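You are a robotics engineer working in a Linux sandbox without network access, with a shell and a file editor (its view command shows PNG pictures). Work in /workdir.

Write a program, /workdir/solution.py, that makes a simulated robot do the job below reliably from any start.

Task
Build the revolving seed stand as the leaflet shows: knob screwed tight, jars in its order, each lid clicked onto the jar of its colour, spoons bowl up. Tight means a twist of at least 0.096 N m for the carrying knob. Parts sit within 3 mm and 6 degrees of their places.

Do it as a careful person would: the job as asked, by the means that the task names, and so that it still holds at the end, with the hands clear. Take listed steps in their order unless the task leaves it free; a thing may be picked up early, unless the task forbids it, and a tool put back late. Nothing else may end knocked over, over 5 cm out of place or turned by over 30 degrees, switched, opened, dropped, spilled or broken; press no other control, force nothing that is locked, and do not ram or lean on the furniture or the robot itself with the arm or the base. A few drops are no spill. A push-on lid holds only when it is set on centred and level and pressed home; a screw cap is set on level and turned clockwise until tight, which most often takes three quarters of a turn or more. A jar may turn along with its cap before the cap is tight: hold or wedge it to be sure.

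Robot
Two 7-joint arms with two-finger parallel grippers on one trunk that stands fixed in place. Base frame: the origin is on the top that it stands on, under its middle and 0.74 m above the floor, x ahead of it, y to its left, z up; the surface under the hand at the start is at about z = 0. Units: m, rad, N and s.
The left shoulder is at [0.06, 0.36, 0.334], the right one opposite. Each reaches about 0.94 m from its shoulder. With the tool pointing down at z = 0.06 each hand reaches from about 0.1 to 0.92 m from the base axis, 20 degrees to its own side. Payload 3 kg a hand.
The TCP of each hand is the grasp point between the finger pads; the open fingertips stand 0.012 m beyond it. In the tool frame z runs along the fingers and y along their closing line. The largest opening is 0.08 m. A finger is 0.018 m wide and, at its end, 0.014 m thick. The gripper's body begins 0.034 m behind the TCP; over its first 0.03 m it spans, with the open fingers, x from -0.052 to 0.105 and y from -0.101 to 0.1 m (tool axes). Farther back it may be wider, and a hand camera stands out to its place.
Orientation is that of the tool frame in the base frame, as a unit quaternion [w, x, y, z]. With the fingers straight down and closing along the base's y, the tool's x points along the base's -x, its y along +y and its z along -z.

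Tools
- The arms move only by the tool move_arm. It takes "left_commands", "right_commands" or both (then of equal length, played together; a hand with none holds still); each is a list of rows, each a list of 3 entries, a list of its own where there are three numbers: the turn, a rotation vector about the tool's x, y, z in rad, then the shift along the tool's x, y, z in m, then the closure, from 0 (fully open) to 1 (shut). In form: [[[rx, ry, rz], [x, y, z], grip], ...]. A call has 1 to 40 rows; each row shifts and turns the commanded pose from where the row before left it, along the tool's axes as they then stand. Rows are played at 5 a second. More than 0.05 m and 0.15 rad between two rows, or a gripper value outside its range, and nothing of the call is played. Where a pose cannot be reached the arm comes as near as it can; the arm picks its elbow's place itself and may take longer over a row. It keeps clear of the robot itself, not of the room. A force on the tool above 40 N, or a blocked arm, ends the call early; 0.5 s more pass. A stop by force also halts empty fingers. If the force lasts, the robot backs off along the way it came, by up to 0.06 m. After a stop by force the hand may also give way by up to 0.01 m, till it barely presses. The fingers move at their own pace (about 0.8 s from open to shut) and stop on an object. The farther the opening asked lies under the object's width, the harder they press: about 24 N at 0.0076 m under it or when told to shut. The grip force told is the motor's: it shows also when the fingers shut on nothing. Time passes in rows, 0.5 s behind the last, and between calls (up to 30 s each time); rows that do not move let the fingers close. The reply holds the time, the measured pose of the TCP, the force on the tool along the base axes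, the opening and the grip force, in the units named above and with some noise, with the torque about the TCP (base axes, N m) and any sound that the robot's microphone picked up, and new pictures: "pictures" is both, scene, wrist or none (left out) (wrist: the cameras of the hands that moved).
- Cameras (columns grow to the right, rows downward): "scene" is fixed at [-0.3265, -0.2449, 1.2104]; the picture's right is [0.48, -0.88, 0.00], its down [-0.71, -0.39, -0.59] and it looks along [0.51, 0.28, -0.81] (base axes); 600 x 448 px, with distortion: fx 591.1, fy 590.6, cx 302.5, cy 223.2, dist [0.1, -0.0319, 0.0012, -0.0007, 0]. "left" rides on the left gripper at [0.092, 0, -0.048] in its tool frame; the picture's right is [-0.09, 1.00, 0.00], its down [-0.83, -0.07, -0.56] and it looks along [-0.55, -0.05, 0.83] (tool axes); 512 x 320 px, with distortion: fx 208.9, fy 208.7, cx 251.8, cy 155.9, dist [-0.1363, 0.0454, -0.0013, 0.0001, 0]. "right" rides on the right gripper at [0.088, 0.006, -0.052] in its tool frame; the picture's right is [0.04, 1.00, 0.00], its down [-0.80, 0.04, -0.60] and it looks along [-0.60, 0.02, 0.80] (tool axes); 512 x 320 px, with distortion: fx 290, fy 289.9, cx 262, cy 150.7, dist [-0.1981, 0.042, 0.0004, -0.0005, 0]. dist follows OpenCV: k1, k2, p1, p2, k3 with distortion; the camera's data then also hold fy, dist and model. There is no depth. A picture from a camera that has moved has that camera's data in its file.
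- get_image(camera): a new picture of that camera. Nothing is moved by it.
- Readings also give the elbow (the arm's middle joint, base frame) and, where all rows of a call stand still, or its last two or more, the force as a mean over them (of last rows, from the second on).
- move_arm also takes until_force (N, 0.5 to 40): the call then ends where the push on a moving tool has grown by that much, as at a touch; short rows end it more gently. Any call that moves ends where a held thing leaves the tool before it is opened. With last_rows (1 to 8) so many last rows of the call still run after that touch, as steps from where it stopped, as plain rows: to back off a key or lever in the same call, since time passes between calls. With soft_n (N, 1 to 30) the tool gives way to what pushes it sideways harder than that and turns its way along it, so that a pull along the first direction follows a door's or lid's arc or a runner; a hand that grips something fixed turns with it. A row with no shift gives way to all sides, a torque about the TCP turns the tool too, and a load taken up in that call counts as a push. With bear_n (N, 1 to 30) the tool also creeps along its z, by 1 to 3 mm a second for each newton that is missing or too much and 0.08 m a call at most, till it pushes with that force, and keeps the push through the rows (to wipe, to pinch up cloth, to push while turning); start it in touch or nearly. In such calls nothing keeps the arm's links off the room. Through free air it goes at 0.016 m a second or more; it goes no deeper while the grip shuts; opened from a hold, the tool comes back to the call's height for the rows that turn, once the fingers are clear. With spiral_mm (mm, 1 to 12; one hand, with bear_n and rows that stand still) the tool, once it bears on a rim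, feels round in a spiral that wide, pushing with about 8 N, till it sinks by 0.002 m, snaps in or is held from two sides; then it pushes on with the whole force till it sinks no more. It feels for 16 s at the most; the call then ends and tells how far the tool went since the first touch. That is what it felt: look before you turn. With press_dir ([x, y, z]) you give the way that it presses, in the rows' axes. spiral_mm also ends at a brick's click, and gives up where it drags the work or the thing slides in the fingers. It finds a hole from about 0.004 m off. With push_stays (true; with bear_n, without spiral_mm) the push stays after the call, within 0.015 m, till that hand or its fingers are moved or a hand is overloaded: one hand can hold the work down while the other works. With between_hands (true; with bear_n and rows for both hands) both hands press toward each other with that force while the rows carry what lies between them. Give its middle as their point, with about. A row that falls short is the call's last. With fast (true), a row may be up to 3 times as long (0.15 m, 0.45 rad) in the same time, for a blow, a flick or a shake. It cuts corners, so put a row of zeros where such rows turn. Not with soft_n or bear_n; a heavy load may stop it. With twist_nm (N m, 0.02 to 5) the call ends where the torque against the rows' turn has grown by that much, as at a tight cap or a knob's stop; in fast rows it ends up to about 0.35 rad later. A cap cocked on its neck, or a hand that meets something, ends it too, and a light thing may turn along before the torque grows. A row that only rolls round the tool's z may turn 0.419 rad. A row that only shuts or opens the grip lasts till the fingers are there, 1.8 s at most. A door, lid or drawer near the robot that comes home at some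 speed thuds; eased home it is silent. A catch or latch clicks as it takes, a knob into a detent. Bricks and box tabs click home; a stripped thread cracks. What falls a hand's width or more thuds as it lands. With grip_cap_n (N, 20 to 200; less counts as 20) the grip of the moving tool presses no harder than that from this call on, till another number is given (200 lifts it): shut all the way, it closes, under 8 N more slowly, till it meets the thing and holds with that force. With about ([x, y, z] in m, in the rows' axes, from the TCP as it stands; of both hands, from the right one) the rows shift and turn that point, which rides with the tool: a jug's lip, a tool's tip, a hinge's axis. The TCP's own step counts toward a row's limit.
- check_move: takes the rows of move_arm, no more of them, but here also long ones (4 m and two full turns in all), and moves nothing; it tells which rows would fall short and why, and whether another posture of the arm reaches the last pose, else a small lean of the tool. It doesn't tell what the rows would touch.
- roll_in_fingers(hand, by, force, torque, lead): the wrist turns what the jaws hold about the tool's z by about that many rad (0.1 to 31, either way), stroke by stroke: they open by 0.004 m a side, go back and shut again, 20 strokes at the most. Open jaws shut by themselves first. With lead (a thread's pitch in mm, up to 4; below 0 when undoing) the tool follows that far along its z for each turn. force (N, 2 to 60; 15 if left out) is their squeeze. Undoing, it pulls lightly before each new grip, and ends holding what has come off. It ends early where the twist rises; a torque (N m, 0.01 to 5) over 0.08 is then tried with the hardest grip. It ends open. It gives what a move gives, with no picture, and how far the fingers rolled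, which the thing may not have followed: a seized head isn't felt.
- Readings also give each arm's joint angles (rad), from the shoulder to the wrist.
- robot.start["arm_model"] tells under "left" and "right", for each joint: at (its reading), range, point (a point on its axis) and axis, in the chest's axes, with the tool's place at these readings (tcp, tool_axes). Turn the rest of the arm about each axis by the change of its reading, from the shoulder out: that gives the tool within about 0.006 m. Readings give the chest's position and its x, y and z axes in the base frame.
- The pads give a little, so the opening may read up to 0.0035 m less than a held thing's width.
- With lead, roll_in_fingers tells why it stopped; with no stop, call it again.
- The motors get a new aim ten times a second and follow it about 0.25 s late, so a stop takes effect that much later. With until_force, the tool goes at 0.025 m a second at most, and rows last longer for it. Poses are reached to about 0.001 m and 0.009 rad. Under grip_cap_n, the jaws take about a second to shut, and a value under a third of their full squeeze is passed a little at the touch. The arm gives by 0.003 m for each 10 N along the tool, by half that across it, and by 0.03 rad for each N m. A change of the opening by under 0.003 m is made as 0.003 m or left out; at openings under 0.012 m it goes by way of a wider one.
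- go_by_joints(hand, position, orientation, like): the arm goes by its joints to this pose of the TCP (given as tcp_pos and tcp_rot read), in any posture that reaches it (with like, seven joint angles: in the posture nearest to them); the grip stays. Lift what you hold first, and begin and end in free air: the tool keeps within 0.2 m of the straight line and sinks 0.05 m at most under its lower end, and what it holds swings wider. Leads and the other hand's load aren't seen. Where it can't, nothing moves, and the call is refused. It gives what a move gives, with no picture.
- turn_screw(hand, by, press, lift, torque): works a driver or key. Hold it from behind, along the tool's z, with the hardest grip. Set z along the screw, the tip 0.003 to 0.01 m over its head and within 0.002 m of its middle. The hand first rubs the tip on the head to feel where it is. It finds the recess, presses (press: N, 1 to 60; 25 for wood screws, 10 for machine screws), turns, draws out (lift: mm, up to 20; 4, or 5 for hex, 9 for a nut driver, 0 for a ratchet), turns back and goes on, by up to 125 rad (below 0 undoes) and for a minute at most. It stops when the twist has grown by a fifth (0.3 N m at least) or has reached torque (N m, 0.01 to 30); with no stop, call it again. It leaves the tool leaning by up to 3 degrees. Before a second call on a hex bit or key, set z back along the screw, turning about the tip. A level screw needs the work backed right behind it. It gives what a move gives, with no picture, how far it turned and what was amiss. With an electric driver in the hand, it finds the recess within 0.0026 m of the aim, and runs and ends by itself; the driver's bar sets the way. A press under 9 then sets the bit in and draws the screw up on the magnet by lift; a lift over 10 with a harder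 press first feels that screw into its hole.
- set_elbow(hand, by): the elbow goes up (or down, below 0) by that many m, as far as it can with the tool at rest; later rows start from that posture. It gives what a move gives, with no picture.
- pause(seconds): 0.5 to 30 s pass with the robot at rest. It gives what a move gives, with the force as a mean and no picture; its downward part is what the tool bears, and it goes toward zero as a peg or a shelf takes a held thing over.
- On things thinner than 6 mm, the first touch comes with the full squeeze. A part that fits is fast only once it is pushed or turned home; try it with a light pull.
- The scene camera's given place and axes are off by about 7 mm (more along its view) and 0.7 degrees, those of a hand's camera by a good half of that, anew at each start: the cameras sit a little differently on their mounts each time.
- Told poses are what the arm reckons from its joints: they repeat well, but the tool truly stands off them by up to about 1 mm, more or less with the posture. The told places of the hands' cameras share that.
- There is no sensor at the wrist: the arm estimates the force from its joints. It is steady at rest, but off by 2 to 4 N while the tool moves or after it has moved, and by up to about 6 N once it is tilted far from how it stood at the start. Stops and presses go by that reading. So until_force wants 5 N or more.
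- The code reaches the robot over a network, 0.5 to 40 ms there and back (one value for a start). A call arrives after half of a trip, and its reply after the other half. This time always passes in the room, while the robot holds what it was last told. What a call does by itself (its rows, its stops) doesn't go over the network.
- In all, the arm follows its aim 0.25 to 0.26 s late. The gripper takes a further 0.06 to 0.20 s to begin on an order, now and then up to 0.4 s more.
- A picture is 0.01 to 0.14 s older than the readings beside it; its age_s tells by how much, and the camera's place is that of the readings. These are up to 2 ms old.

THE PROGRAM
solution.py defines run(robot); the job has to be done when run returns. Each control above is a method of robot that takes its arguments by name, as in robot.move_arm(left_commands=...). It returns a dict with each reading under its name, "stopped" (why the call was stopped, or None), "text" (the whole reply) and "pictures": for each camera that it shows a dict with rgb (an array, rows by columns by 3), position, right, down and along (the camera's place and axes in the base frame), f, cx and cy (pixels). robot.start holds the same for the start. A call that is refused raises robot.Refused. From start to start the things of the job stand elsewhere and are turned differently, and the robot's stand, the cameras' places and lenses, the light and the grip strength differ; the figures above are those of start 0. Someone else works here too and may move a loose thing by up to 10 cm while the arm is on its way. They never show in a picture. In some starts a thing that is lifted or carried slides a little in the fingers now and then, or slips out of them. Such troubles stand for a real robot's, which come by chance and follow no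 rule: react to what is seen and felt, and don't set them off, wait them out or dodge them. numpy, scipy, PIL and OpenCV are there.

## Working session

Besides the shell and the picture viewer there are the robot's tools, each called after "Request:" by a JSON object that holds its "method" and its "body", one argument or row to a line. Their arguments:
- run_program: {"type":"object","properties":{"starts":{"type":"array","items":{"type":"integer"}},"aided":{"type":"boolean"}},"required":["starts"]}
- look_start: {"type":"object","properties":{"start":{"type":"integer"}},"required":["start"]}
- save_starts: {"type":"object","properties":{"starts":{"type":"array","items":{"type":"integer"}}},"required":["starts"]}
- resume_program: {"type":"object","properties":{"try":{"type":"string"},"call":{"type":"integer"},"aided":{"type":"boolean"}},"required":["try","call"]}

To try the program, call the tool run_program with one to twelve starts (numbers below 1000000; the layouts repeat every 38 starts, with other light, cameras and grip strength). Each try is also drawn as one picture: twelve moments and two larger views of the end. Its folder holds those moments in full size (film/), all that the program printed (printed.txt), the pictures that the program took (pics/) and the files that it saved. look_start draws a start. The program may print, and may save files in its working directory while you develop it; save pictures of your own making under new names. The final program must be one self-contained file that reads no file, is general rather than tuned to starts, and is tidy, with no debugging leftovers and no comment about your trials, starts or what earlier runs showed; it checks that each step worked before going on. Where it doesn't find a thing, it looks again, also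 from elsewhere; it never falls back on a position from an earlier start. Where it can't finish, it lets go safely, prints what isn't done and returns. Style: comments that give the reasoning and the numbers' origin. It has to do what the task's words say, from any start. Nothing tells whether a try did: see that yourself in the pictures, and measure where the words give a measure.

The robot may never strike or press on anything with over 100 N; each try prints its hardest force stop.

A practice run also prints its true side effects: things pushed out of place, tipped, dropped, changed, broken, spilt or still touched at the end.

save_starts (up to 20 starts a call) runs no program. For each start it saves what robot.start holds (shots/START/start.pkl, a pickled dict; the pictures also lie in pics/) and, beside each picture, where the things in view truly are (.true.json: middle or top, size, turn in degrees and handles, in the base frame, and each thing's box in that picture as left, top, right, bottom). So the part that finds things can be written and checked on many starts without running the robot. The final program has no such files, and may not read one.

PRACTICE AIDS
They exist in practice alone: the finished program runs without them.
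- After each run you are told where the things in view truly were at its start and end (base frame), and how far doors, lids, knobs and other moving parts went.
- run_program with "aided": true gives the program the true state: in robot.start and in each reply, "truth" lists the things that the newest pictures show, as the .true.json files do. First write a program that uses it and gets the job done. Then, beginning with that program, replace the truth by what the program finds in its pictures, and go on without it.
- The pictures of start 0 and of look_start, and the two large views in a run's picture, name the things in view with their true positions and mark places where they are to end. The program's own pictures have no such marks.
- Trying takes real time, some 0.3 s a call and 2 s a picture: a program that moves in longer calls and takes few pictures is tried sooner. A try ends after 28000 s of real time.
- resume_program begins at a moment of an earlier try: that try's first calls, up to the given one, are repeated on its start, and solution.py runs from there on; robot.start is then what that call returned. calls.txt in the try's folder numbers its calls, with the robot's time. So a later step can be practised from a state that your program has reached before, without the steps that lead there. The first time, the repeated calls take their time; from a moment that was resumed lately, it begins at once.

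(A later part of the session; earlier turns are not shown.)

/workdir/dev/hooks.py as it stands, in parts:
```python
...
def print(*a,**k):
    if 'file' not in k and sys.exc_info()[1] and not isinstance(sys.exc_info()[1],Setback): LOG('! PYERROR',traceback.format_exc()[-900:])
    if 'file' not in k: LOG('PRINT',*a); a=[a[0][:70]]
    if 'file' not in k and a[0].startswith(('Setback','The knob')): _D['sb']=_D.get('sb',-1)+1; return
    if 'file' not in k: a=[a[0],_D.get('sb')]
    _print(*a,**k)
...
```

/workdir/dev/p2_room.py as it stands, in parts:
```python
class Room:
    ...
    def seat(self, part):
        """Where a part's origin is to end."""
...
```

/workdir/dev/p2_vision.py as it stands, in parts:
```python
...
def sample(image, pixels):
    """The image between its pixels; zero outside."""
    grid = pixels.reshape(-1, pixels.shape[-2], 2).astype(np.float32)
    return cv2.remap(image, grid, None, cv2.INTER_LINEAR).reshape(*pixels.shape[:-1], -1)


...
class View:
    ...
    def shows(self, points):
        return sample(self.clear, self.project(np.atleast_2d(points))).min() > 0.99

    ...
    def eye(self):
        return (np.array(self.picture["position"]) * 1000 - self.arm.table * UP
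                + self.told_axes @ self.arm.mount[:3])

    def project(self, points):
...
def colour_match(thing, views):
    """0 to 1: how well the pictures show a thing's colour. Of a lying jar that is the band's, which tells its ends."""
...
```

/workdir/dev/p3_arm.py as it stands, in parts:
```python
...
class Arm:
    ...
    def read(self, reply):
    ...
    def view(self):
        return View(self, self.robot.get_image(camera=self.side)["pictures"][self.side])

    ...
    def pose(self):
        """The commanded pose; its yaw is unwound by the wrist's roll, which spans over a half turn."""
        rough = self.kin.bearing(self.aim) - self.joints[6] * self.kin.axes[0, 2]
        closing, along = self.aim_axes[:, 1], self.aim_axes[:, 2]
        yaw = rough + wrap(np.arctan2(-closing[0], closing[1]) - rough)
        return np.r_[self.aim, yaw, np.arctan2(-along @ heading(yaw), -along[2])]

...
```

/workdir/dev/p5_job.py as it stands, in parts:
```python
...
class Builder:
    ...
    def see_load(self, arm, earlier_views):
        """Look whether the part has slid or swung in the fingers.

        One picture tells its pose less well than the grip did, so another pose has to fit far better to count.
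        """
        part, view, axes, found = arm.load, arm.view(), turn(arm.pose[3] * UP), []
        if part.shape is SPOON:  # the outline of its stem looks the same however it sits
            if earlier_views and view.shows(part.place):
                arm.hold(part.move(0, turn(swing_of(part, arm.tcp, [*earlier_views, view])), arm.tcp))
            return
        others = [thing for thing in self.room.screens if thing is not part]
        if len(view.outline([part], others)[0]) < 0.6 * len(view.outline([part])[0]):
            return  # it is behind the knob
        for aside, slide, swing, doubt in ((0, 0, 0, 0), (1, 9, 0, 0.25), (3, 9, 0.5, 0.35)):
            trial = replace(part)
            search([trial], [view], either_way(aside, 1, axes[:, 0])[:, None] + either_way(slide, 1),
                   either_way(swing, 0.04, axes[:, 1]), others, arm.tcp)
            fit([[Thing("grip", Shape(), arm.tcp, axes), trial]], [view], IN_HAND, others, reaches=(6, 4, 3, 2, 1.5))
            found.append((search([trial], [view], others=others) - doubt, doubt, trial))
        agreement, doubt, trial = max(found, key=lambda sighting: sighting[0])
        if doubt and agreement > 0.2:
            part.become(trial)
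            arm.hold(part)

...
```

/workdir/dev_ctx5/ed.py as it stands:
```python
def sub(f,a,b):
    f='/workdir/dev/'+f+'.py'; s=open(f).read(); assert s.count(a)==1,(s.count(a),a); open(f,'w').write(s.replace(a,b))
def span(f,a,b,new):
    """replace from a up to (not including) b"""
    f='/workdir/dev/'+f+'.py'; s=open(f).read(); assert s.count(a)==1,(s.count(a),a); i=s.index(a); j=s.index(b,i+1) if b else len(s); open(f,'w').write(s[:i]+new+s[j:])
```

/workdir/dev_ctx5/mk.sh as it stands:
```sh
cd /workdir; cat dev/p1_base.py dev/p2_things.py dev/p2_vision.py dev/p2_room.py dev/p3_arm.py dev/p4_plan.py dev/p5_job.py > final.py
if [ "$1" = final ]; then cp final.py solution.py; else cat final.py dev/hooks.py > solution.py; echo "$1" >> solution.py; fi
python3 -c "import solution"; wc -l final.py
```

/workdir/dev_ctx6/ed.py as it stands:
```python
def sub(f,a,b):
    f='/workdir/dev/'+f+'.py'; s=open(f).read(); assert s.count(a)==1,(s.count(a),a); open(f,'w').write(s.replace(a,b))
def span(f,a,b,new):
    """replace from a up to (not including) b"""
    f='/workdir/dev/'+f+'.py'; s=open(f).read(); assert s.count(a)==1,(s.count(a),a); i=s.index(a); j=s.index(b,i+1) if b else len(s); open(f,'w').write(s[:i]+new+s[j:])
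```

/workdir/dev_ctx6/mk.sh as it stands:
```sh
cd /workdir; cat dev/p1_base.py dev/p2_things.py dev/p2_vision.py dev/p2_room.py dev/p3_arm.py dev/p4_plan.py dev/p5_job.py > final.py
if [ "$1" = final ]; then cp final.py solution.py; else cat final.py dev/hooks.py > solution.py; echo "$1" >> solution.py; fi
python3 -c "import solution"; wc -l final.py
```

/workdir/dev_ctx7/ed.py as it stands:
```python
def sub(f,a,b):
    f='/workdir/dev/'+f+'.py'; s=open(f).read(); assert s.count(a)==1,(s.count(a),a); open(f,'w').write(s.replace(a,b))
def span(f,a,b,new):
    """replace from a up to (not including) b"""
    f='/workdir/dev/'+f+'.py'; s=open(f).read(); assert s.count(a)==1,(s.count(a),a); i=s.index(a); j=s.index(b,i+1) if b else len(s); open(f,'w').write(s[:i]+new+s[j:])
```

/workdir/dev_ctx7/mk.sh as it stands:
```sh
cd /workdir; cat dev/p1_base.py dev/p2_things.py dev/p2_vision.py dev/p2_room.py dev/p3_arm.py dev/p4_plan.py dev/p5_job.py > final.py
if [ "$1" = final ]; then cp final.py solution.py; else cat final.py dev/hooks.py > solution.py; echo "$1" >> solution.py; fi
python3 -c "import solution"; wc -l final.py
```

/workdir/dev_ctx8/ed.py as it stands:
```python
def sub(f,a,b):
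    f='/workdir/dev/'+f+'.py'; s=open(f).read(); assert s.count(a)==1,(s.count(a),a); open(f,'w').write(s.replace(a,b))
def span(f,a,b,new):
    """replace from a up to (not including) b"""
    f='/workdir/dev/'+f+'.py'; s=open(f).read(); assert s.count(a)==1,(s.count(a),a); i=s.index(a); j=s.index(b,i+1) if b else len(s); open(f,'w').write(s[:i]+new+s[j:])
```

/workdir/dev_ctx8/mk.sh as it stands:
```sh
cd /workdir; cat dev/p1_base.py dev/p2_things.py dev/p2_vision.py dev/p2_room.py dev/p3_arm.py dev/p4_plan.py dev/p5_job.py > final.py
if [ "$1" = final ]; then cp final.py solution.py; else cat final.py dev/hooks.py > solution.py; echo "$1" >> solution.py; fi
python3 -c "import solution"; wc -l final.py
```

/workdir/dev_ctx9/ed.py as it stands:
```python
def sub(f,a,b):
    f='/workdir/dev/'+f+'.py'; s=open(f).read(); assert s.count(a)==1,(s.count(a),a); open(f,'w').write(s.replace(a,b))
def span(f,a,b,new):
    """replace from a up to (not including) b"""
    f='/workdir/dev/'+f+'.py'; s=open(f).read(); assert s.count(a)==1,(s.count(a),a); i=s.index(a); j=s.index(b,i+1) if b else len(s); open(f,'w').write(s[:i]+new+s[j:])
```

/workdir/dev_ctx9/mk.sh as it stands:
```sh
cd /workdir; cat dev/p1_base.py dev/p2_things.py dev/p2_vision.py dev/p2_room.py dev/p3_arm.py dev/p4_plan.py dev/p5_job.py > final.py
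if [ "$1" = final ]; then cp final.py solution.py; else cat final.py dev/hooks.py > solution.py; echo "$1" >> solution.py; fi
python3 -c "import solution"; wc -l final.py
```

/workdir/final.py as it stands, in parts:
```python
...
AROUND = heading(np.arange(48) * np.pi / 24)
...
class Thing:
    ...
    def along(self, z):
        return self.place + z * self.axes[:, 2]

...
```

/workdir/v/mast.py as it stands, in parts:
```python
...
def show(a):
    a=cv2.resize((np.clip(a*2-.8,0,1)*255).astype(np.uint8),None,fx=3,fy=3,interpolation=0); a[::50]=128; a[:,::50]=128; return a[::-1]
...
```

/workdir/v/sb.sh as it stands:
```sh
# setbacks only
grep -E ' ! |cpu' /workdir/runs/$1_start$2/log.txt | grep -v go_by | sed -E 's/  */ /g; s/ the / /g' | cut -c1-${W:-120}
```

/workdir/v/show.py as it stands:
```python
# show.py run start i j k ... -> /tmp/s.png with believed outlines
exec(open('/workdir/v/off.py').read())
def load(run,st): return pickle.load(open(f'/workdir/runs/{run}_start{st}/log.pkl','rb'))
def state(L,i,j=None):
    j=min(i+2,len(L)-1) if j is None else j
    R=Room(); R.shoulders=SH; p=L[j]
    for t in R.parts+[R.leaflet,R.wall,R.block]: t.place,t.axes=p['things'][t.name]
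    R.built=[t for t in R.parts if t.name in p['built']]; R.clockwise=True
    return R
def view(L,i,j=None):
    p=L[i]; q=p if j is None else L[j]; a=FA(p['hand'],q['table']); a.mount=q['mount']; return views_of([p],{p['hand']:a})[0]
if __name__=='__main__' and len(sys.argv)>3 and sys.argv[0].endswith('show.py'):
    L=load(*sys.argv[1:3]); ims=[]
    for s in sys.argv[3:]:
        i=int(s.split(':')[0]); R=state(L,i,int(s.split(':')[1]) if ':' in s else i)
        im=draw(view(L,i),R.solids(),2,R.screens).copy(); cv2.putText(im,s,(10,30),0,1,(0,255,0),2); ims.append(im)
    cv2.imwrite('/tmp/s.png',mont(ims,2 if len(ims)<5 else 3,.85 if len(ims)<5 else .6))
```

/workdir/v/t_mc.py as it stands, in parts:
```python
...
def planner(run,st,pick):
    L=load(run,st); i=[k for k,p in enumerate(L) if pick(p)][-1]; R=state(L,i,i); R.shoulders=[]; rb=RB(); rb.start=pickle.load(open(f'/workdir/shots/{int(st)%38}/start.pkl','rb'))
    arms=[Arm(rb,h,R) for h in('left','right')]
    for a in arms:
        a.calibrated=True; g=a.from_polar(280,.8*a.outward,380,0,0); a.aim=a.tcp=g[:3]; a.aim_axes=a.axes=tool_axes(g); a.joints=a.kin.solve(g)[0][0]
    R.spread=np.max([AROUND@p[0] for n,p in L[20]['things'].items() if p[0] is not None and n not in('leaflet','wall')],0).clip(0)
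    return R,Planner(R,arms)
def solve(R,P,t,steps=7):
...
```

```bash
cd /workdir && cat > /tmp/k.py <<'E'
exec(open('/workdir/v/show.py').read().split("if __name__")[0])
ims=[]
for st in ('14','32','18'):
    L=load('045',st); I=[i for i,p in enumerate(L) if (p['load'] or '').startswith('spoon')][:3]
    print(st,I,[L[i]['tcp'].round() for i in I],L[I[0]]['axes'][:,2])
    ims.append(np.hstack([L[i]['rgb'][60:260,156:356] for i in I]))
cv2.imwrite('/tmp/s.png',np.vstack(ims)[...,::-1])
E
python3 /tmp/k.py
```

```text
14 [236, 237, 238] [array([468., -73., 106.]), array([325., 171., 213.]), array([250., 103., 212.])] [-0.  0. -1.]
32 [184, 185, 186] [array([266., -38., 108.]), array([334., 151., 215.]), array([294.,  59., 215.])] [-0.  0. -1.]
18 [287, 288, 289] [array([ 454., -367.,  105.]), array([ 180., -162.,  211.]), array([ 276., -133.,  212.])] [-0.    0.73 -0.68]
```

View /tmp/s.png

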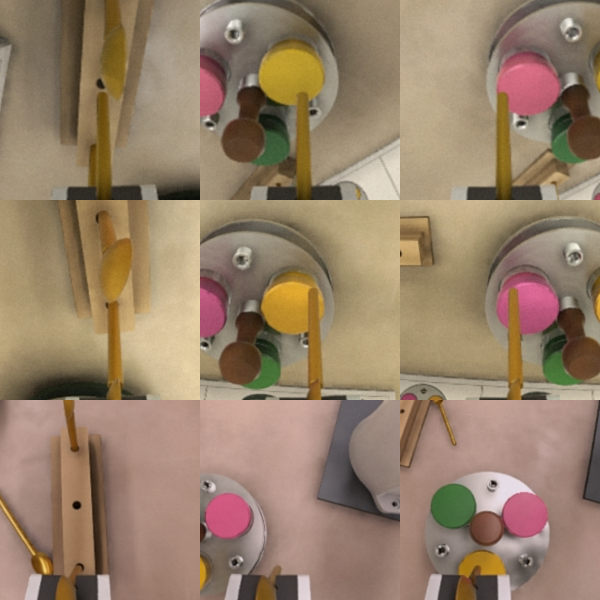

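```bash
cd /workdir && python3 - <<'E'
import sys; sys.path.insert(0,'/workdir/dev')
from ed import *
sub('p5_job','''            if earlier_views and view.shows(part.place):
''','''            if earlier_views and arm.pose[4] < 0.5 and view.shows(part.place):  # leaning more, it sees it end on
''')
E
cat > v/t_all.py <<'E'
# plan a whole build offline from the first calibrated state (check_move stubbed)
exec(open('/workdir/v/t_mc.py').read().split("if __name__=='__main__' and")[0])
for a in sys.argv[1:]:
    run,st=a.split('_'); L=load(run,st); n=[p['n'] for p in L if 'foot' in p['built'] or p['load']][5]; R,P=planner(run,st,lambda p:p['n']<=n); R.built=[R.foot]; out=[]; t0=time.time()
    for t in R.parts[1:]:
        o=solve(R,P,t); out.append(t.name.split()[-1]+':'+''.join(o)); t.place,t.axes=R.seat(t),np.eye(3); R.built.append(t)
    print(a,f'{time.time()-t0:.0f}s',*out,flush=True)
E
OMP_NUM_THREADS=1 python3 v/t_all.py 048_28
```

```text
048_28 244s bearing:r0.4S0.7 dish:S0.7 sleeve:S0.4 plate:S0.4 knob:r0.6S0.0 jar:S0.4 jar:S0.4 jar:r0.9S-0.5 lid:S0.7 lid:S0.4 lid:S0.0 1:S0.0 2:S0.8 3:S0.0
```

```bash
cd /workdir; sh dev/mk.sh; awk 'length>120' final.py; python3 -m pyflakes final.py 2>&1 | head -3
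```

```text
2086 final.py
python3.13: No module named pyflakes
```

Request:
{"method": "run_program", "body": {
  "starts": [28,31,33,34,36,20,38,40,41,42,43,44],
  "aided": true
}}

```text
start 28: the program ran to its end; ended at 1645 s after 1365 calls; force stops 0; side effects: none; picture: runs/049_start28/film.png
truly, at the start (base frame, m): iron stand foot middle [0.319, 0.107, 0.039], turned -111.0 degrees; thrust bearing middle [0.374, -0.016, -0.002], turned -97.0 degrees; turning dish middle [0.342, 0.273, 0.002], turned 84.0 degrees; spacer sleeve middle [0.223, 0.151, 0.001], turned -109.0 degrees; jar plate middle [0.467, 0.503, 0.003], turned 164.0 degrees; green seed jar middle [0.179, -0.252, 0.024], turned 155.0 degrees; yellow seed jar middle [-0.001, 0.185, 0.024], turned 141.0 degrees; pink seed jar middle [0.2, -0.029, 0.024], turned -136.0 degrees; seed spoon middle [0.293, -0.094, 0.052], turned -131.0 degrees; seed spoon middle [0.257, -0.128, 0.052], turned -137.0 degrees; seed spoon middle [0.217, -0.146, 0.052], turned -121.0 degrees; carrying knob middle [0.43, 0.154, 0.007], turned -175.0 degrees; green jar lid middle [0.159, 0.146, -0.001], turned 50.0 degrees; yellow jar lid middle [0.084, -0.127, -0.001], turned 42.0 degrees; pink jar lid middle [0.517, 0.211, -0.001], turned -24.0 degrees; leaflet middle [0.554, -0.055, 0.126], turned -125.0 degrees
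truly, at the end (base frame, m): iron stand foot middle [0.319, 0.107, 0.039], turned -111.0 degrees; turning dish middle [0.319, 0.107, 0.028], turned 53.0 degrees; jar plate middle [0.318, 0.107, 0.062], turned 96.0 degrees; green seed jar middle [0.344, 0.072, 0.054], turned 80.0 degrees; yellow seed jar middle [0.336, 0.146, 0.054], turned -85.0 degrees; pink seed jar middle [0.276, 0.102, 0.054], turned 119.0 degrees; seed spoon middle [0.373, 0.114, 0.074], turned 17.0 degrees; seed spoon middle [0.296, 0.057, 0.074], turned 71.0 degrees; seed spoon middle [0.286, 0.151, 0.074], turned 161.0 degrees; carrying knob middle [0.319, 0.107, 0.102], turned 30.0 degrees; green jar lid middle [0.344, 0.072, 0.084], turned 131.0 degrees; yellow jar lid middle [0.336, 0.146, 0.084], turned 131.0 degrees; pink jar lid middle [0.276, 0.102, 0.084], turned -176.0 degrees; steel canister lid middle [0.275, -0.512, 0.093], turned 125.0 degrees; steel canister middle [0.275, -0.513, 0.046], turned 125.0 degrees
The stand is built. 1

start 31: the program ran to its end; ended at 3208 s after 3355 calls; force stops 0; side effects: none; picture: runs/049_start31/film.png
truly, at the start (base frame, m): iron stand foot middle [0.35, 0.019, 0.042], turned -108.0 degrees; thrust bearing middle [0.495, 0.062, 0.002], turned -171.0 degrees; turning dish middle [0.387, 0.172, 0.006], turned -80.0 degrees; jar plate middle [0.344, 0.373, 0.007], turned -93.0 degrees; green seed jar middle [0.374, -0.282, 0.028], turned 66.0 degrees; yellow seed jar middle [0.247, -0.231, 0.028], turned -107.0 degrees; pink seed jar middle [0.368, -0.213, 0.028], turned -20.0 degrees; seed spoon middle [0.459, -0.179, 0.056], turned -80.0 degrees; seed spoon middle [0.467, -0.228, 0.056], turned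 -80.0 degrees; seed spoon middle [0.476, -0.278, 0.056], turned -80.0 degrees; carrying knob middle [0.461, -0.098, 0.011], turned -127.0 degrees; green jar lid middle [0.175, 0.054, 0.003], turned 100.0 degrees; yellow jar lid middle [0.354, -0.434, 0.003], turned 120.0 degrees; pink jar lid middle [0.188, -0.351, 0.003], turned 133.0 degrees; steel canister lid middle [0.667, -0.534, 0.097], turned 139.0 degrees; steel canister middle [0.667, -0.534, 0.05], turned 139.0 degrees
truly, at the end (base frame, m): iron stand foot middle [0.349, 0.02, 0.042], turned -108.0 degrees; turning dish middle [0.349, 0.02, 0.032], turned -67.0 degrees; jar plate middle [0.349, 0.02, 0.066], turned 146.0 degrees; green seed jar middle [0.325, -0.016, 0.058], turned 65.0 degrees; yellow seed jar middle [0.392, 0.017, 0.058], turned -101.0 degrees; pink seed jar middle [0.33, 0.058, 0.058], turned 96.0 degrees; seed spoon middle [0.296, 0.024, 0.078], turned 10.0 degrees; seed spoon middle [0.379, 0.065, 0.078], turned 44.0 degrees; seed spoon middle [0.373, -0.029, 0.078], turned -73.0 degrees; carrying knob middle [0.349, 0.02, 0.106], turned 68.0 degrees; green jar lid middle [0.325, -0.016, 0.087], turned 13.0 degrees; yellow jar lid middle [0.392, 0.017, 0.087], turned -172.0 degrees; pink jar lid middle [0.33, 0.058, 0.087], turned -1.0 degrees
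Not done: yellow lid 30

start 33: the program ran to its end; ended at 2953 s after 2695 calls; force stops 0; side effects: none; picture: runs/049_start33/film.png
truly, at the start (base frame, m): iron stand foot middle [0.35, 0.075, 0.043], turned -97.0 degrees; thrust bearing middle [0.215, -0.053, 0.003], turned 8.0 degrees; turning dish middle [0.475, 0.449, 0.007], turned 168.0 degrees; spacer sleeve middle [0.23, 0.155, 0.005], turned 96.0 degrees; jar plate middle [0.399, 0.238, 0.008], turned -116.0 degrees; green seed jar middle [0.257, -0.219, 0.029], turned 94.0 degrees; pink seed jar middle [0.459, 0.048, 0.029], turned 119.0 degrees; seed spoon middle [0.395, -0.098, 0.057], turned -90.0 degrees; seed spoon middle [0.395, -0.148, 0.057], turned -90.0 degrees; seed spoon middle [0.392, -0.198, 0.057], turned -123.0 degrees; carrying knob middle [0.171, 0.033, 0.012], turned -14.0 degrees; green jar lid middle [0.304, -0.022, 0.004], turned -3.0 degrees; pink jar lid middle [0.3, 0.317, 0.004], turned 31.0 degrees; steel canister lid middle [0.525, -0.491, 0.098], turned 135.0 degrees; leaflet middle [0.615, -0.012, 0.13], turned -100.0 degrees; steel canister middle [0.525, -0.491, 0.051], turned 135.0 degrees
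truly, at the end (base frame, m): iron stand foot middle [0.284, 0.08, 0.043], turned -98.0 degrees; turning dish middle [0.284, 0.08, 0.033], turned -132.0 degrees; jar plate middle [0.284, 0.08, 0.067], turned -133.0 degrees; yellow seed jar middle [0.295, 0.121, 0.059], turned 144.0 degrees; pink seed jar middle [0.244, 0.067, 0.059], turned -35.0 degrees; seed spoon middle [0.336, 0.095, 0.079], turned 8.0 degrees; seed spoon middle [0.246, 0.117, 0.079], turned -41.0 degrees; seed spoon middle [0.272, 0.027, 0.079], turned -111.0 degrees; carrying knob middle [0.284, 0.08, 0.107], turned -145.0 degrees; green jar lid middle [0.316, 0.05, 0.088], turned 29.0 degrees; yellow jar lid middle [0.295, 0.121, 0.088], turned -96.0 degrees; pink jar lid middle [0.244, 0.067, 0.088], turned 3.0 degrees; steel canister lid middle [0.525, -0.491, 0.098], turned 135.0 degrees; steel canister middle [0.525, -0.491, 0.051], turned 135.0 degrees
The stand is built. 13

start 34: the program ran to its end; ended at 1638 s after 1868 calls; force stops 0; side effects: none; picture: runs/049_start34/film.png
truly, at the start (base frame, m): iron stand foot middle [0.347, 0.037, 0.043], turned 130.0 degrees; thrust bearing middle [0.449, 0.122, 0.002], turned -37.0 degrees; turning dish middle [0.235, 0.384, 0.006], turned -6.0 degrees; spacer sleeve middle [0.167, -0.033, 0.005], turned 57.0 degrees; jar plate middle [0.463, 0.346, 0.007], turned -133.0 degrees; green seed jar middle [0.152, -0.125, 0.028], turned 15.0 degrees; yellow seed jar middle [0.393, -0.318, 0.028], turned 24.0 degrees; pink seed jar middle [0.25, -0.161, 0.028], turned -32.0 degrees; seed spoon middle [0.378, -0.11, 0.056], turned -97.0 degrees; seed spoon middle [0.37, -0.159, 0.056], turned -99.0 degrees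; seed spoon middle [0.362, -0.208, 0.056], turned -99.0 degrees; carrying knob middle [0.442, -0.031, 0.011], turned -129.0 degrees; green jar lid middle [0.167, 0.243, 0.003], turned -121.0 degrees; pink jar lid middle [0.194, 0.11, 0.003], turned -17.0 degrees; leaflet middle [0.612, -0.013, 0.13], turned -99.0 degrees; steel canister lid middle [0.543, -0.508, 0.097], turned -173.0 degrees
truly, at the end (base frame, m): turning dish middle [0.347, 0.038, 0.032], turned 50.0 degrees; jar plate middle [0.347, 0.038, 0.066], turned 152.0 degrees; green seed jar middle [0.326, 0.001, 0.058], turned -74.0 degrees; yellow seed jar middle [0.389, 0.039, 0.058], turned 71.0 degrees; pink seed jar middle [0.325, 0.075, 0.058], turned 74.0 degrees; seed spoon middle [0.293, 0.037, 0.078], turned 27.0 degrees; seed spoon middle [0.372, 0.086, 0.078], turned 50.0 degrees; seed spoon middle [0.375, -0.007, 0.078], turned -57.0 degrees; carrying knob middle [0.346, 0.039, 0.106], turned 143.0 degrees; green jar lid middle [0.326, 0.001, 0.087], turned 120.0 degrees; yellow jar lid middle [0.389, 0.039, 0.087], turned 143.0 degrees; pink jar lid middle [0.325, 0.075, 0.087], turned 97.0 degrees; steel canister lid middle [0.543, -0.508, 0.097], turned -173.0 degrees
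The stand is built. 1

start 36: the program ran to its end; ended at 1479 s after 1749 calls; force stops 0; side effects: none; picture: runs/049_start36/film.png
truly, at the start (base frame, m): iron stand foot middle [0.364, 0.155, 0.038], turned 84.0 degrees; thrust bearing middle [0.26, -0.114, -0.003], turned 155.0 degrees; turning dish middle [0.396, 0.343, 0.001], turned -86.0 degrees; spacer sleeve middle [0.168, -0.013, 0.0], turned -179.0 degrees; jar plate middle [0.26, 0.518, 0.002], turned -108.0 degrees; green seed jar middle [0.499, 0.113, 0.023], turned -136.0 degrees; yellow seed jar middle [0.197, 0.12, 0.023], turned 164.0 degrees; seed spoon middle [0.52, -0.055, 0.051], turned -107.0 degrees; seed spoon middle [0.506, -0.103, 0.051], turned -107.0 degrees; seed spoon middle [0.492, -0.151, 0.051], turned -107.0 degrees; carrying knob middle [0.517, 0.34, 0.006], turned -21.0 degrees; green jar lid middle [0.406, 0.054, -0.002], turned 119.0 degrees; yellow jar lid middle [0.18, -0.142, -0.002], turned -49.0 degrees; pink jar lid middle [0.206, 0.327, -0.002], turned 53.0 degrees; leaflet middle [0.658, 0.058, 0.125], turned -85.0 degrees; spoon block middle [0.505, -0.102, 0.008], turned -107.0 degrees
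truly, at the end (base frame, m): turning dish middle [0.364, 0.155, 0.027], turned -117.0 degrees; jar plate middle [0.365, 0.155, 0.061], turned -159.0 degrees; green seed jar middle [0.379, 0.115, 0.053], turned 154.0 degrees; yellow seed jar middle [0.392, 0.188, 0.053], turned -175.0 degrees; pink seed jar middle [0.323, 0.161, 0.053], turned 33.0 degrees; seed spoon middle [0.33, 0.113, 0.073], turned -122.0 degrees; seed spoon middle [0.346, 0.206, 0.073], turned -53.0 degrees; seed spoon middle [0.418, 0.147, 0.073], turned -21.0 degrees; carrying knob middle [0.364, 0.155, 0.101], turned -23.0 degrees; green jar lid middle [0.379, 0.115, 0.082], turned 124.0 degrees; yellow jar lid middle [0.392, 0.188, 0.082], turned 39.0 degrees; pink jar lid middle [0.323, 0.161, 0.082], turned -98.0 degrees
The stand is built. 0

start 20: the program ran to its end; ended at 1619 s after 1818 calls; force stops 0; side effects: none; picture: runs/049_start20/film.png
truly, at the start (base frame, m): iron stand foot middle [0.39, 0.029, 0.045], turned 77.0 degrees; thrust bearing middle [0.21, -0.282, 0.004], turned -110.0 degrees; turning dish middle [0.315, 0.417, 0.008], turned -82.0 degrees; jar plate middle [0.333, 0.206, 0.009], turned 174.0 degrees; green seed jar middle [0.359, -0.331, 0.03], turned -169.0 degrees; yellow seed jar middle [0.397, -0.181, 0.03], turned -37.0 degrees; pink seed jar middle [0.246, -0.063, 0.03], turned -137.0 degrees; seed spoon middle [0.461, -0.137, 0.058], turned -62.0 degrees; seed spoon middle [0.483, -0.177, 0.058], turned -33.0 degrees; seed spoon middle [0.508, -0.225, 0.058], turned -62.0 degrees; green jar lid middle [0.294, -0.215, 0.005], turned 16.0 degrees; pink jar lid middle [0.359, -0.116, 0.005], turned -46.0 degrees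; leaflet middle [0.592, 0.004, 0.132], turned -75.0 degrees; spoon block middle [0.483, -0.181, 0.015], turned -62.0 degrees; steel canister lid middle [0.779, -0.375, 0.099], turned 179.0 degrees; steel canister middle [0.779, -0.376, 0.052], turned 179.0 degrees
truly, at the end (base frame, m): iron stand foot middle [0.392, 0.032, 0.045], turned 77.0 degrees; turning dish middle [0.392, 0.032, 0.034], turned -126.0 degrees; jar plate middle [0.391, 0.032, 0.068], turned 173.0 degrees; green seed jar middle [0.431, 0.049, 0.06], turned 169.0 degrees; yellow seed jar middle [0.357, 0.058, 0.06], turned 106.0 degrees; pink seed jar middle [0.387, -0.01, 0.06], turned 125.0 degrees; seed spoon middle [0.397, 0.085, 0.08], turned 80.0 degrees; seed spoon middle [0.342, 0.012, 0.08], turned 17.0 degrees; seed spoon middle [0.434, 0.0, 0.08], turned -71.0 degrees; carrying knob middle [0.392, 0.032, 0.108], turned -38.0 degrees; green jar lid middle [0.431, 0.049, 0.09], turned 54.0 degrees; yellow jar lid middle [0.357, 0.058, 0.09], turned -125.0 degrees; pink jar lid middle [0.387, -0.01, 0.09], turned 6.0 degrees
The stand is built. 0

start 38: the program ran to its end; ended at 1487 s after 1521 calls; force stops 0; side effects: none; picture: runs/049_start38/film.png
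truly, at the start (base frame, m): iron stand foot middle [0.393, 0.181, 0.045], turned -107.0 degrees; thrust bearing middle [0.27, 0.127, 0.005], turned -165.0 degrees; turning dish middle [0.359, 0.54, 0.009], turned -106.0 degrees; spacer sleeve middle [0.209, -0.026, 0.007], turned 53.0 degrees; jar plate middle [0.367, 0.347, 0.01], turned 16.0 degrees; green seed jar middle [0.289, 0.239, 0.031], turned -92.0 degrees; yellow seed jar middle [0.363, -0.169, 0.031], turned -23.0 degrees; pink seed jar middle [0.472, 0.119, 0.031], turned 154.0 degrees; seed spoon middle [0.429, 0.025, 0.059], turned -47.0 degrees; seed spoon middle [0.463, -0.012, 0.059], turned -47.0 degrees; seed spoon middle [0.497, -0.049, 0.059], turned -47.0 degrees; carrying knob middle [0.503, 0.304, 0.014], turned -61.0 degrees; green jar lid middle [0.194, 0.07, 0.006], turned 35.0 degrees; yellow jar lid middle [0.193, 0.157, 0.006], turned -147.0 degrees; pink jar lid middle [0.184, -0.126, 0.006], turned 170.0 degrees; leaflet middle [0.69, 0.159, 0.132], turned -97.0 degrees
truly, at the end (base frame, m): iron stand foot middle [0.394, 0.181, 0.045], turned -107.0 degrees; turning dish middle [0.394, 0.181, 0.035], turned -31.0 degrees; jar plate middle [0.394, 0.181, 0.069], turned -38.0 degrees; green seed jar middle [0.409, 0.141, 0.061], turned 89.0 degrees; yellow seed jar middle [0.42, 0.214, 0.061], turned 105.0 degrees; pink seed jar middle [0.351, 0.187, 0.061], turned -100.0 degrees; seed spoon middle [0.361, 0.138, 0.081], turned -134.0 degrees; seed spoon middle [0.374, 0.231, 0.081], turned 115.0 degrees; seed spoon middle [0.448, 0.174, 0.081], turned -25.0 degrees; carrying knob middle [0.394, 0.181, 0.109], turned 135.0 degrees; green jar lid middle [0.409, 0.141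, 0.09], turned -85.0 degrees; yellow jar lid middle [0.42, 0.214, 0.09], turned -141.0 degrees; pink jar lid middle [0.351, 0.187, 0.09], turned -86.0 degrees
The stand is built. 0

start 40: the program ran to its end; ended at 1666 s after 1543 calls; force stops 0; side effects: none; picture: runs/049_start40/film.png
truly, at the start (base frame, m): iron stand foot middle [0.322, 0.093, 0.038], turned -16.0 degrees; thrust bearing middle [0.181, -0.228, -0.002], turned -15.0 degrees; turning dish middle [0.499, 0.251, 0.002], turned -23.0 degrees; spacer sleeve middle [0.18, 0.151, 0.0], turned -77.0 degrees; jar plate middle [0.624, 0.414, 0.003], turned -126.0 degrees; green seed jar middle [0.076, -0.115, 0.024], turned -155.0 degrees; yellow seed jar middle [0.074, -0.19, 0.024], turned 82.0 degrees; pink seed jar middle [0.172, -0.041, 0.024], turned 97.0 degrees; seed spoon middle [0.413, -0.044, 0.052], turned -127.0 degrees; seed spoon middle [0.383, -0.084, 0.052], turned -127.0 degrees; seed spoon middle [0.353, -0.124, 0.052], turned -127.0 degrees; carrying knob middle [0.15, 0.044, 0.007], turned -24.0 degrees; green jar lid middle [0.423, 0.467, -0.001], turned 108.0 degrees; yellow jar lid middle [0.245, 0.275, -0.001], turned -91.0 degrees; pink jar lid middle [0.231, -0.102, -0.001], turned 18.0 degrees; leaflet middle [0.59, -0.056, 0.125], turned -125.0 degrees
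truly, at the end (base frame, m): iron stand foot middle [0.322, 0.093, 0.038], turned -16.0 degrees; turning dish middle [0.322, 0.093, 0.028], turned -68.0 degrees; jar plate middle [0.322, 0.093, 0.062], turned -157.0 degrees; green seed jar middle [0.339, 0.054, 0.054], turned -177.0 degrees; yellow seed jar middle [0.347, 0.127, 0.054], turned 105.0 degrees; pink seed jar middle [0.279, 0.098, 0.054], turned -82.0 degrees; seed spoon middle [0.289, 0.049, 0.074], turned -117.0 degrees; seed spoon middle [0.375, 0.086, 0.074], turned 4.0 degrees; seed spoon middle [0.3, 0.143, 0.074], turned 124.0 degrees; carrying knob middle [0.322, 0.093, 0.102], turned 26.0 degrees; green jar lid middle [0.339, 0.054, 0.083], turned 69.0 degrees; yellow jar lid middle [0.347, 0.127, 0.083], turned 9.0 degrees; pink jar lid middle [0.279, 0.098, 0.083], turned -141.0 degrees; steel canister lid middle [0.343, -0.49, 0.093], turned 98.0 degrees; steel canister middle [0.342, -0.49, 0.046], turned 98.0 degrees
The stand is built. 2

start 41: the program ran to its end; ended at 2291 s after 2567 calls; force stops 0; side effects: none; picture: runs/049_start41/film.png
truly, at the start (base frame, m): iron stand foot middle [0.346, 0.223, 0.045], turned -87.0 degrees; thrust bearing middle [0.193, 0.288, 0.004], turned -73.0 degrees; turning dish middle [0.157, 0.512, 0.008], turned -72.0 degrees; spacer sleeve middle [0.447, 0.253, 0.007], turned -106.0 degrees; jar plate middle [0.361, 0.41, 0.009], turned -106.0 degrees; green seed jar middle [0.207, 0.081, 0.03], turned -1.0 degrees; yellow seed jar middle [0.106, -0.043, 0.03], turned -13.0 degrees; pink seed jar middle [0.307, -0.01, 0.03], turned 6.0 degrees; seed spoon middle [0.501, 0.034, 0.058], turned -61.0 degrees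; seed spoon middle [0.494, -0.019, 0.058], turned -88.0 degrees; seed spoon middle [0.486, -0.068, 0.058], turned -89.0 degrees; carrying knob middle [0.473, 0.137, 0.013], turned 175.0 degrees; green jar lid middle [0.067, 0.235, 0.005], turned -38.0 degrees; yellow jar lid middle [0.229, -0.056, 0.005], turned -34.0 degrees; pink jar lid middle [0.296, -0.187, 0.005], turned -73.0 degrees; spoon block middle [0.492, -0.018, 0.015], turned -100.0 degrees
truly, at the end (base frame, m): turning dish middle [0.345, 0.222, 0.034], turned -68.0 degrees; jar plate middle [0.345, 0.222, 0.068], turned -152.0 degrees; green seed jar middle [0.365, 0.184, 0.06], turned -102.0 degrees; yellow seed jar middle [0.368, 0.258, 0.06], turned 23.0 degrees; pink seed jar middle [0.302, 0.224, 0.06], turned 159.0 degrees; seed spoon middle [0.316, 0.176, 0.08], turned 43.0 degrees; seed spoon middle [0.399, 0.221, 0.08], turned -8.0 degrees; seed spoon middle [0.319, 0.269, 0.08], turned -55.0 degrees; carrying knob middle [0.345, 0.222, 0.108], turned 60.0 degrees; green jar lid middle [0.365, 0.184, 0.089], turned 47.0 degrees; yellow jar lid middle [0.368, 0.258, 0.089], turned 61.0 degrees; pink jar lid middle [0.302, 0.224, 0.089], turned 45.0 degrees
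The stand is built. 3

start 42: the program ran to its end; ended at 2916 s after 2491 calls; force stops 0; side effects: none; picture: runs/049_start42/film.png
truly, at the start (base frame, m): iron stand foot middle [0.272, 0.111, 0.04], turned -68.0 degrees; turning dish middle [0.234, 0.519, 0.004], turned -56.0 degrees; spacer sleeve middle [0.373, 0.414, 0.002], turned -4.0 degrees; jar plate middle [0.283, 0.325, 0.005], turned 111.0 degrees; yellow seed jar middle [0.317, -0.073, 0.026], turned 38.0 degrees; pink seed jar middle [0.414, -0.207, 0.026], turned 97.0 degrees; seed spoon middle [0.432, -0.002, 0.054], turned -79.0 degrees; seed spoon middle [0.441, -0.051, 0.054], turned -79.0 degrees; seed spoon middle [0.438, -0.11, 0.054], turned -72.0 degrees; carrying knob middle [0.388, 0.066, 0.009], turned 150.0 degrees; green jar lid middle [0.198, -0.076, 0.001], turned 38.0 degrees; yellow jar lid middle [0.273, -0.164, 0.001], turned 148.0 degrees; pink jar lid middle [0.327, -0.008, 0.001], turned 137.0 degrees; steel canister lid middle [0.658, -0.329, 0.095], turned 152.0 degrees; spoon block middle [0.439, -0.051, 0.011], turned -79.0 degrees; leaflet middle [0.586, 0.157, 0.127], turned -87.0 degrees
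truly, at the end (base frame, m): iron stand foot middle [0.272, 0.111, 0.04], turned -68.0 degrees; turning dish middle [0.272, 0.111, 0.03], turned -53.0 degrees; jar plate middle [0.272, 0.111, 0.064], turned 155.0 degrees; green seed jar middle [0.315, 0.115, 0.056], turned 110.0 degrees; yellow seed jar middle [0.247, 0.146, 0.056], turned -175.0 degrees; pink seed jar middle [0.255, 0.073, 0.056], turned 43.0 degrees; seed spoon middle [0.304, 0.066, 0.076], turned -56.0 degrees; seed spoon middle [0.294, 0.161, 0.076], turned 63.0 degrees; seed spoon middle [0.218, 0.105, 0.076], turned 163.0 degrees; carrying knob middle [0.272, 0.111, 0.104], turned -32.0 degrees; green jar lid middle [0.315, 0.115, 0.085], turned 90.0 degrees; yellow jar lid middle [0.247, 0.146, 0.085], turned -124.0 degrees; pink jar lid middle [0.255, 0.073, 0.085], turned 46.0 degrees
Not done: yellow lid 30

start 43: the program ran to its end; ended at 1561 s after 1561 calls; force stops 1, the hardest at 41 N; side effects: none; picture: runs/049_start43/film.png
truly, at the start (base frame, m): iron stand foot middle [0.379, 0.085, 0.044], turned -143.0 degrees; turning dish middle [0.358, 0.289, 0.008], turned 115.0 degrees; spacer sleeve middle [0.237, 0.175, 0.006], turned 1.0 degrees; green seed jar middle [0.316, -0.042, 0.03], turned -4.0 degrees; yellow seed jar middle [0.364, -0.151, 0.03], turned -79.0 degrees; pink seed jar middle [0.385, -0.023, 0.03], turned 126.0 degrees; seed spoon middle [0.482, -0.071, 0.057], turned -58.0 degrees; seed spoon middle [0.505, -0.124, 0.058], turned -80.0 degrees; seed spoon middle [0.513, -0.173, 0.058], turned -80.0 degrees; carrying knob middle [0.5, 0.073, 0.013], turned -7.0 degrees; green jar lid middle [0.159, 0.094, 0.005],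 turned 175.0 degrees; yellow jar lid middle [0.164, -0.081, 0.005], turned 18.0 degrees; pink jar lid middle [0.259, 0.11, 0.005], turned 16.0 degrees; leaflet middle [0.646, 0.194, 0.131], turned -79.0 degrees; steel canister lid middle [0.764, -0.325, 0.099], turned -157.0 degrees; steel canister middle [0.764, -0.326, 0.052], turned -157.0 degrees
truly, at the end (base frame, m): turning dish middle [0.38, 0.085, 0.034], turned 157.0 degrees; jar plate middle [0.38, 0.086, 0.068], turned -161.0 degrees; green seed jar middle [0.394, 0.046, 0.06], turned -105.0 degrees; yellow seed jar middle [0.408, 0.118, 0.06], turned -54.0 degrees; pink seed jar middle [0.338, 0.094, 0.06], turned -13.0 degrees; seed spoon middle [0.345, 0.045, 0.08], turned -144.0 degrees; seed spoon middle [0.433, 0.076, 0.08], turned -28.0 degrees; seed spoon middle [0.362, 0.137, 0.08], turned 102.0 degrees; carrying knob middle [0.379, 0.085, 0.108], turned 63.0 degrees; green jar lid middle [0.394, 0.046, 0.089], turned 52.0 degrees; yellow jar lid middle [0.408, 0.118, 0.089], turned 149.0 degrees; pink jar lid middle [0.338, 0.094, 0.089], turned 20.0 degrees
The stand is built. 1

start 44: the program ran to its end; ended at 2703 s after 2873 calls; force stops 1, the hardest at 40 N; side effects: none; picture: runs/049_start44/film.png
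truly, at the start (base frame, m): iron stand foot middle [0.364, 0.038, 0.041], turned -76.0 degrees; thrust bearing middle [0.425, -0.067, 0.001], turned -101.0 degrees; turning dish middle [0.282, 0.47, 0.005], turned -79.0 degrees; spacer sleeve middle [0.252, 0.097, 0.003], turned -175.0 degrees; jar plate middle [0.369, 0.236, 0.006], turned -17.0 degrees; pink seed jar middle [0.29, -0.209, 0.027], turned 47.0 degrees; seed spoon middle [0.393, -0.134, 0.055], turned -79.0 degrees; seed spoon middle [0.403, -0.183, 0.055], turned -79.0 degrees; seed spoon middle [0.412, -0.232, 0.055], turned -97.0 degrees; carrying knob middle [0.264, -0.022, 0.01], turned -20.0 degrees; green jar lid middle [0.481, -0.19, 0.002], turned 67.0 degrees; yellow jar lid middle [0.28, -0.289, 0.002], turned -141.0 degrees; pink jar lid middle [0.469, 0.02, 0.002], turned -121.0 degrees; leaflet middle [0.655, 0.092, 0.129], turned -80.0 degrees; steel canister lid middle [0.76, -0.357, 0.096], turned 135.0 degrees; steel canister middle [0.76, -0.358, 0.049], turned 135.0 degrees
truly, at the end (base frame, m): iron stand foot middle [0.364, 0.039, 0.041], turned -76.0 degrees; turning dish middle [0.364, 0.039, 0.031], turned -22.0 degrees; jar plate middle [0.364, 0.038, 0.065], turned -98.0 degrees; green seed jar middle [0.406, 0.033, 0.057], turned 55.0 degrees; yellow seed jar middle [0.346, 0.078, 0.057], turned -76.0 degrees; pink seed jar middle [0.338, 0.004, 0.057], turned -80.0 degrees; seed spoon middle [0.383, -0.012, 0.077], turned -163.0 degrees; seed spoon middle [0.398, 0.081, 0.077], turned -138.0 degrees; seed spoon middle [0.31, 0.045, 0.077], turned -171.0 degrees; carrying knob middle [0.364, 0.039, 0.105], turned 28.0 degrees; green jar lid middle [0.406,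 0.033, 0.086], turned -132.0 degrees; yellow jar lid middle [0.346, 0.078, 0.086], turned 58.0 degrees; pink jar lid middle [0.338, 0.004, 0.086], turned -14.0 degrees
The stand is built. 5
```

```bash
cd /workdir; for s in 28 33 34 40 41 43 44; do echo == $s; W=135 sh v/sb.sh 049 $s | grep -v cpu; done; for s in 31 42; do echo == $s;  W=135 sh v/sb.sh 049 $s | head -7; done; grep -h "leant on" runs/049*/log.txt | cut -c1-200
```

```text
== 28
1000 1249.8 ! see_part spoon 1 isn't where it was score 0.27 spoon 1[ 262.5 -130. 7.9]t0.2 err[17.6 -3.1 0.6]T2
== 33
 125 148.9 ! approach stand isn't where it was score -0.02 foot[347.5 73.1 -0. ]t0.0 err[61.5 -6.9 0.7]T0
 603 659.2 ! set_down left arm finds no clear way score 0.48 knob[ 318.4 -160.1 11.9]t86.0 err[-0.3 0.2 1.1]T86
 710 767.9 ! set_down left arm finds no clear way score 0.47 knob[ 318.3 -158.6 11.9]t86.0 err[-0.6 0.7 1.1]T86
 821 879.7 ! set_down left arm finds no clear way score 0.5 knob[ 318.1 -158.2 11.9]t86.0 err[-0.5 0.2 1.1]T86
 932 990.7 ! set_down left arm finds no clear way score 0.5 knob[ 318.5 -157.8 11.9]t86.0 err[-0.3 0.5 1.1]T86
1034 1098.7 ! set_down left arm finds no clear way score 0.49 knob[ 318.1 -158.3 11.9]t86.0 err[-0.5 0.1 1.1]T86
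1138 1209.8 ! set_down left arm finds no clear way score 0.5 knob[ 318.1 -159. 11.9]t86.0 err[-0.5 0.3 1.1]T86
1244 1320.9 ! set_down left arm finds no clear way score 0.5 knob[ 318.1 -159.2 11.9]t86.0 err[-0.7 0.1 1.1]T86
1351 1437.7 ! set_down left arm finds no clear way score 0.51 knob[ 318.3 -159. 11.9]t86.0 err[-0.7 0.1 1.1]T86
1453 1547.7 ! set_down left arm finds no clear way score 0.49 knob[ 318.3 -159.4 11.9]t86.0 err[0.3 0.7 1.1]T86
1555 1655.4 ! set_down left arm finds no clear way score 0.5 knob[ 318.8 -159.4 11.9]t86.0 err[-0.3 0.7 1.1]T86
1654 1763.0 ! set_down left arm finds no clear way score 0.47 knob[ 318.4 -159.4 11.9]t86.0 err[-0.5 0.8 1.1]T86
2298 2503.8 ! approach pink lid slipped out of fingers score 0.66 pink lid[300.4 317.5 0. ]t0.0 err[0.4 0.5 0.6]T0
== 34
1365 1216.5 ! see_part yellow lid isn't where it was score 0.26 yellow lid[54.6 78.4 0. ]t0.0 err[-5.4 -1.6 0. ]T0
== 40
 472 469.2 ! take left arm finds no clear way score 0.07 knob[530. 257. -0.]t0.0 err[ 6. -21. 15.]T86
1149 1185.7 ! approach left arm finds no clear way score 0.71 pink lid[ 230.4 -102. -0. ]t0.0 err[-0.6 0. 0.2]T0
== 41
 251 236.6 ! take right arm out of reach score 0.12 sleeve[316.4 -25.5 22.4]t79.4 err[-49.8 69.2 16.1]T0
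 349 311.0 ! approach bearing slipped out of fingers score 0.65 bearing[194.3 287.6 -0. ]t0.0 err[ 1.3 -0.4 0.1]T0
1405 1385.2 ! advance yellow jar slipped out of fingers score 0.42 yellow jar[106.1 -43.1 0. ]t0.0 err[ 0.1 -0.1 0.4]T0
== 43
 186 196.1 ! drive_home bearing isn't home score 0.74 bearing[379.2 84.4 21.1]t3.3 err[-0. -0.7 1.1]T2
== 44
 439 488.7 ! approach plate slipped out of fingers score 0.75 plate[369. 236.2 0.3]t0.0 err[0. 0.1 0.9]T0
1037 1162.6 ! approach green jar slipped out of fingers score 0.64 green jar[ 81.5 -93.1 0.1]t0.0 err[ 0.5 -0.1 -0.2]T0
1163 1257.0 ! take hand met something on its way to green jar score 0.46 green jar[159.9 -76.6 21. ]t89.9 err[ 0.8 -0.2 -0.2]T90
2356 2160.4 ! start spoon 2 didn't go in score 0.72 spoon 1[309.7 43.5 29.3]t0.0 err[-1.3 0.5 -1. ]T0
2362 2170.8 ! set_down left arm stopped in row 1 (left hand): force on tool passed its limit at 40 N (the readings are from after stop)
2590 2392.8 ! advance spoon 3 slipped out of fingers score 0.67 spoon 3[ 363.5 -157.4 3.1]t90.1 err[ 0. 0.2 -0.2]T90
== 31
1136 1081.0 ! drive_home yellow jar isn't home score 0.63 yellow jar[389.3 17.4 34.3]t0.2 err[-1.6 0.5 4.3]T0
2154 1537.9 ! drive_home spoon 1 isn't home score 0.67 spoon 1[376.7 63.4 33.8]t0.6 err[-0.8 -0.9 3.8]T0
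2364 1775.9 ! inspect yellow lid has left its place score 0.61 yellow lid[391.8 17.1 83.2]t1.3 err[-0.3 0.2 -0.8]T0
2415 1862.1 ! advance no hand can go on with yellow lid score 0.61 yellow lid[391.3 23.3 84.2]t44.6 err[-0.3 2.1 -1.5]T0
2449 1907.6 ! advance no hand can go on with yellow lid score 0.58 spoon 3[295.5 22.7 29.3]t0.0 err[-0.5 -1.3 -0.6]T1
2483 1954.1 ! advance no hand can go on with yellow lid score 0.59 spoon 3[295.5 22.6 29.3]t0.0 err[-0.5 -1.4 -0.6]T1
2531 2025.3 ! advance no hand can go on with yellow lid score 0.67 yellow lid[393.8 20.5 88.4]t55.3 err[-1. -0.6 1.9]T0
== 42
1502 1516.4 ! inspect yellow lid has left its place score 0.71 yellow lid[247.6 145.4 83.5]t0.6 err[ 0.6 -0.5 0.3]T0
1539 1579.4 ! advance no hand can go on with yellow lid score 0.61 spoon 3[303.1 65.8 29.3]t0.0 err[-0.9 -0.2 0.1]T0
1573 1628.2 ! advance no hand can go on with yellow lid score 0.59 spoon 3[303.2 65.7 29.3]t0.0 err[-0.8 -0.3 0.1]T0
1607 1676.4 ! advance no hand can go on with yellow lid score 0.61 spoon 3[303.3 66.1 29.3]t0.0 err[-0.7 0.1 0.1]T0
1641 1722.7 ! advance no hand can go on with yellow lid score 0.62 spoon 3[303. 65.6 29.3]t0.0 err[-1. -0.4 0.1]T0
1675 1771.7 ! advance no hand can go on with yellow lid score 0.61 spoon 3[303.5 65.9 29.3]t0.0 err[-0.5 -0.1 0.1]T0
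1709 1820.3 ! advance no hand can go on with yellow lid score 0.61 spoon 3[303.1 65.5 29.3]t0.0 err[-0.9 -0.5 0.1]T0
```

```bash
cd /workdir && cat > /tmp/k.py <<'E'
exec(open('/workdir/v/show.py').read().split("if __name__")[0])
ims=[]
for st,n in (('31',2364),('42',1502)):
    L=load('049',st); I=[i for i,p in enumerate(L) if p['n']<=n][-2:]; R=state(L,I[-1],I[-1]); V=[view(L,i) for i in I]
    for t in R.lids:
        print(st,t.name,t.shape.colour,round(colour_match(t,V),2),[np.median(sample(v.tints,v.project(t.along(12)+12*AROUND)),0) for v in V])
    ims.append(np.hstack([L[i]['rgb'] for i in I]))
cv2.imwrite('/tmp/s.png',np.vstack(ims)[...,::-1])
E
python3 /tmp/k.py
```

```text
31 green lid (-0.5, 0.33, -0.36) 0.55 [array([-0.49,  0.32, -0.5 ], dtype=float32), array([-0.6 ,  0.47, -0.66], dtype=float32)]
31 pink lid (0.63, -0.47, 0) 0.57 [array([ 0.7 , -0.54, -0.23], dtype=float32), array([ 0.79, -0.59, -0.27], dtype=float32)]
31 yellow lid (0.16, 0.8, 0.26) 0.09 [array([0.23, 1.23, 0.01], dtype=float32), array([ 0.36,  0.16, -0.71], dtype=float32)]
42 green lid (-0.5, 0.33, -0.36) 0.25 [array([-0.63,  0.4 , -0.62], dtype=float32), array([ 0.28,  0.3 , -0.65], dtype=float32)]
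42 pink lid (0.63, -0.47, 0) 0.64 [array([ 0.58, -0.34, -0.04], dtype=float32), array([ 0.61, -0.33, -0.21], dtype=float32)]
42 yellow lid (0.16, 0.8, 0.26) 0.05 [array([0.07, 1.42, 0.14], dtype=float32), array([0.07, 1.56, 0.03], dtype=float32)]
```

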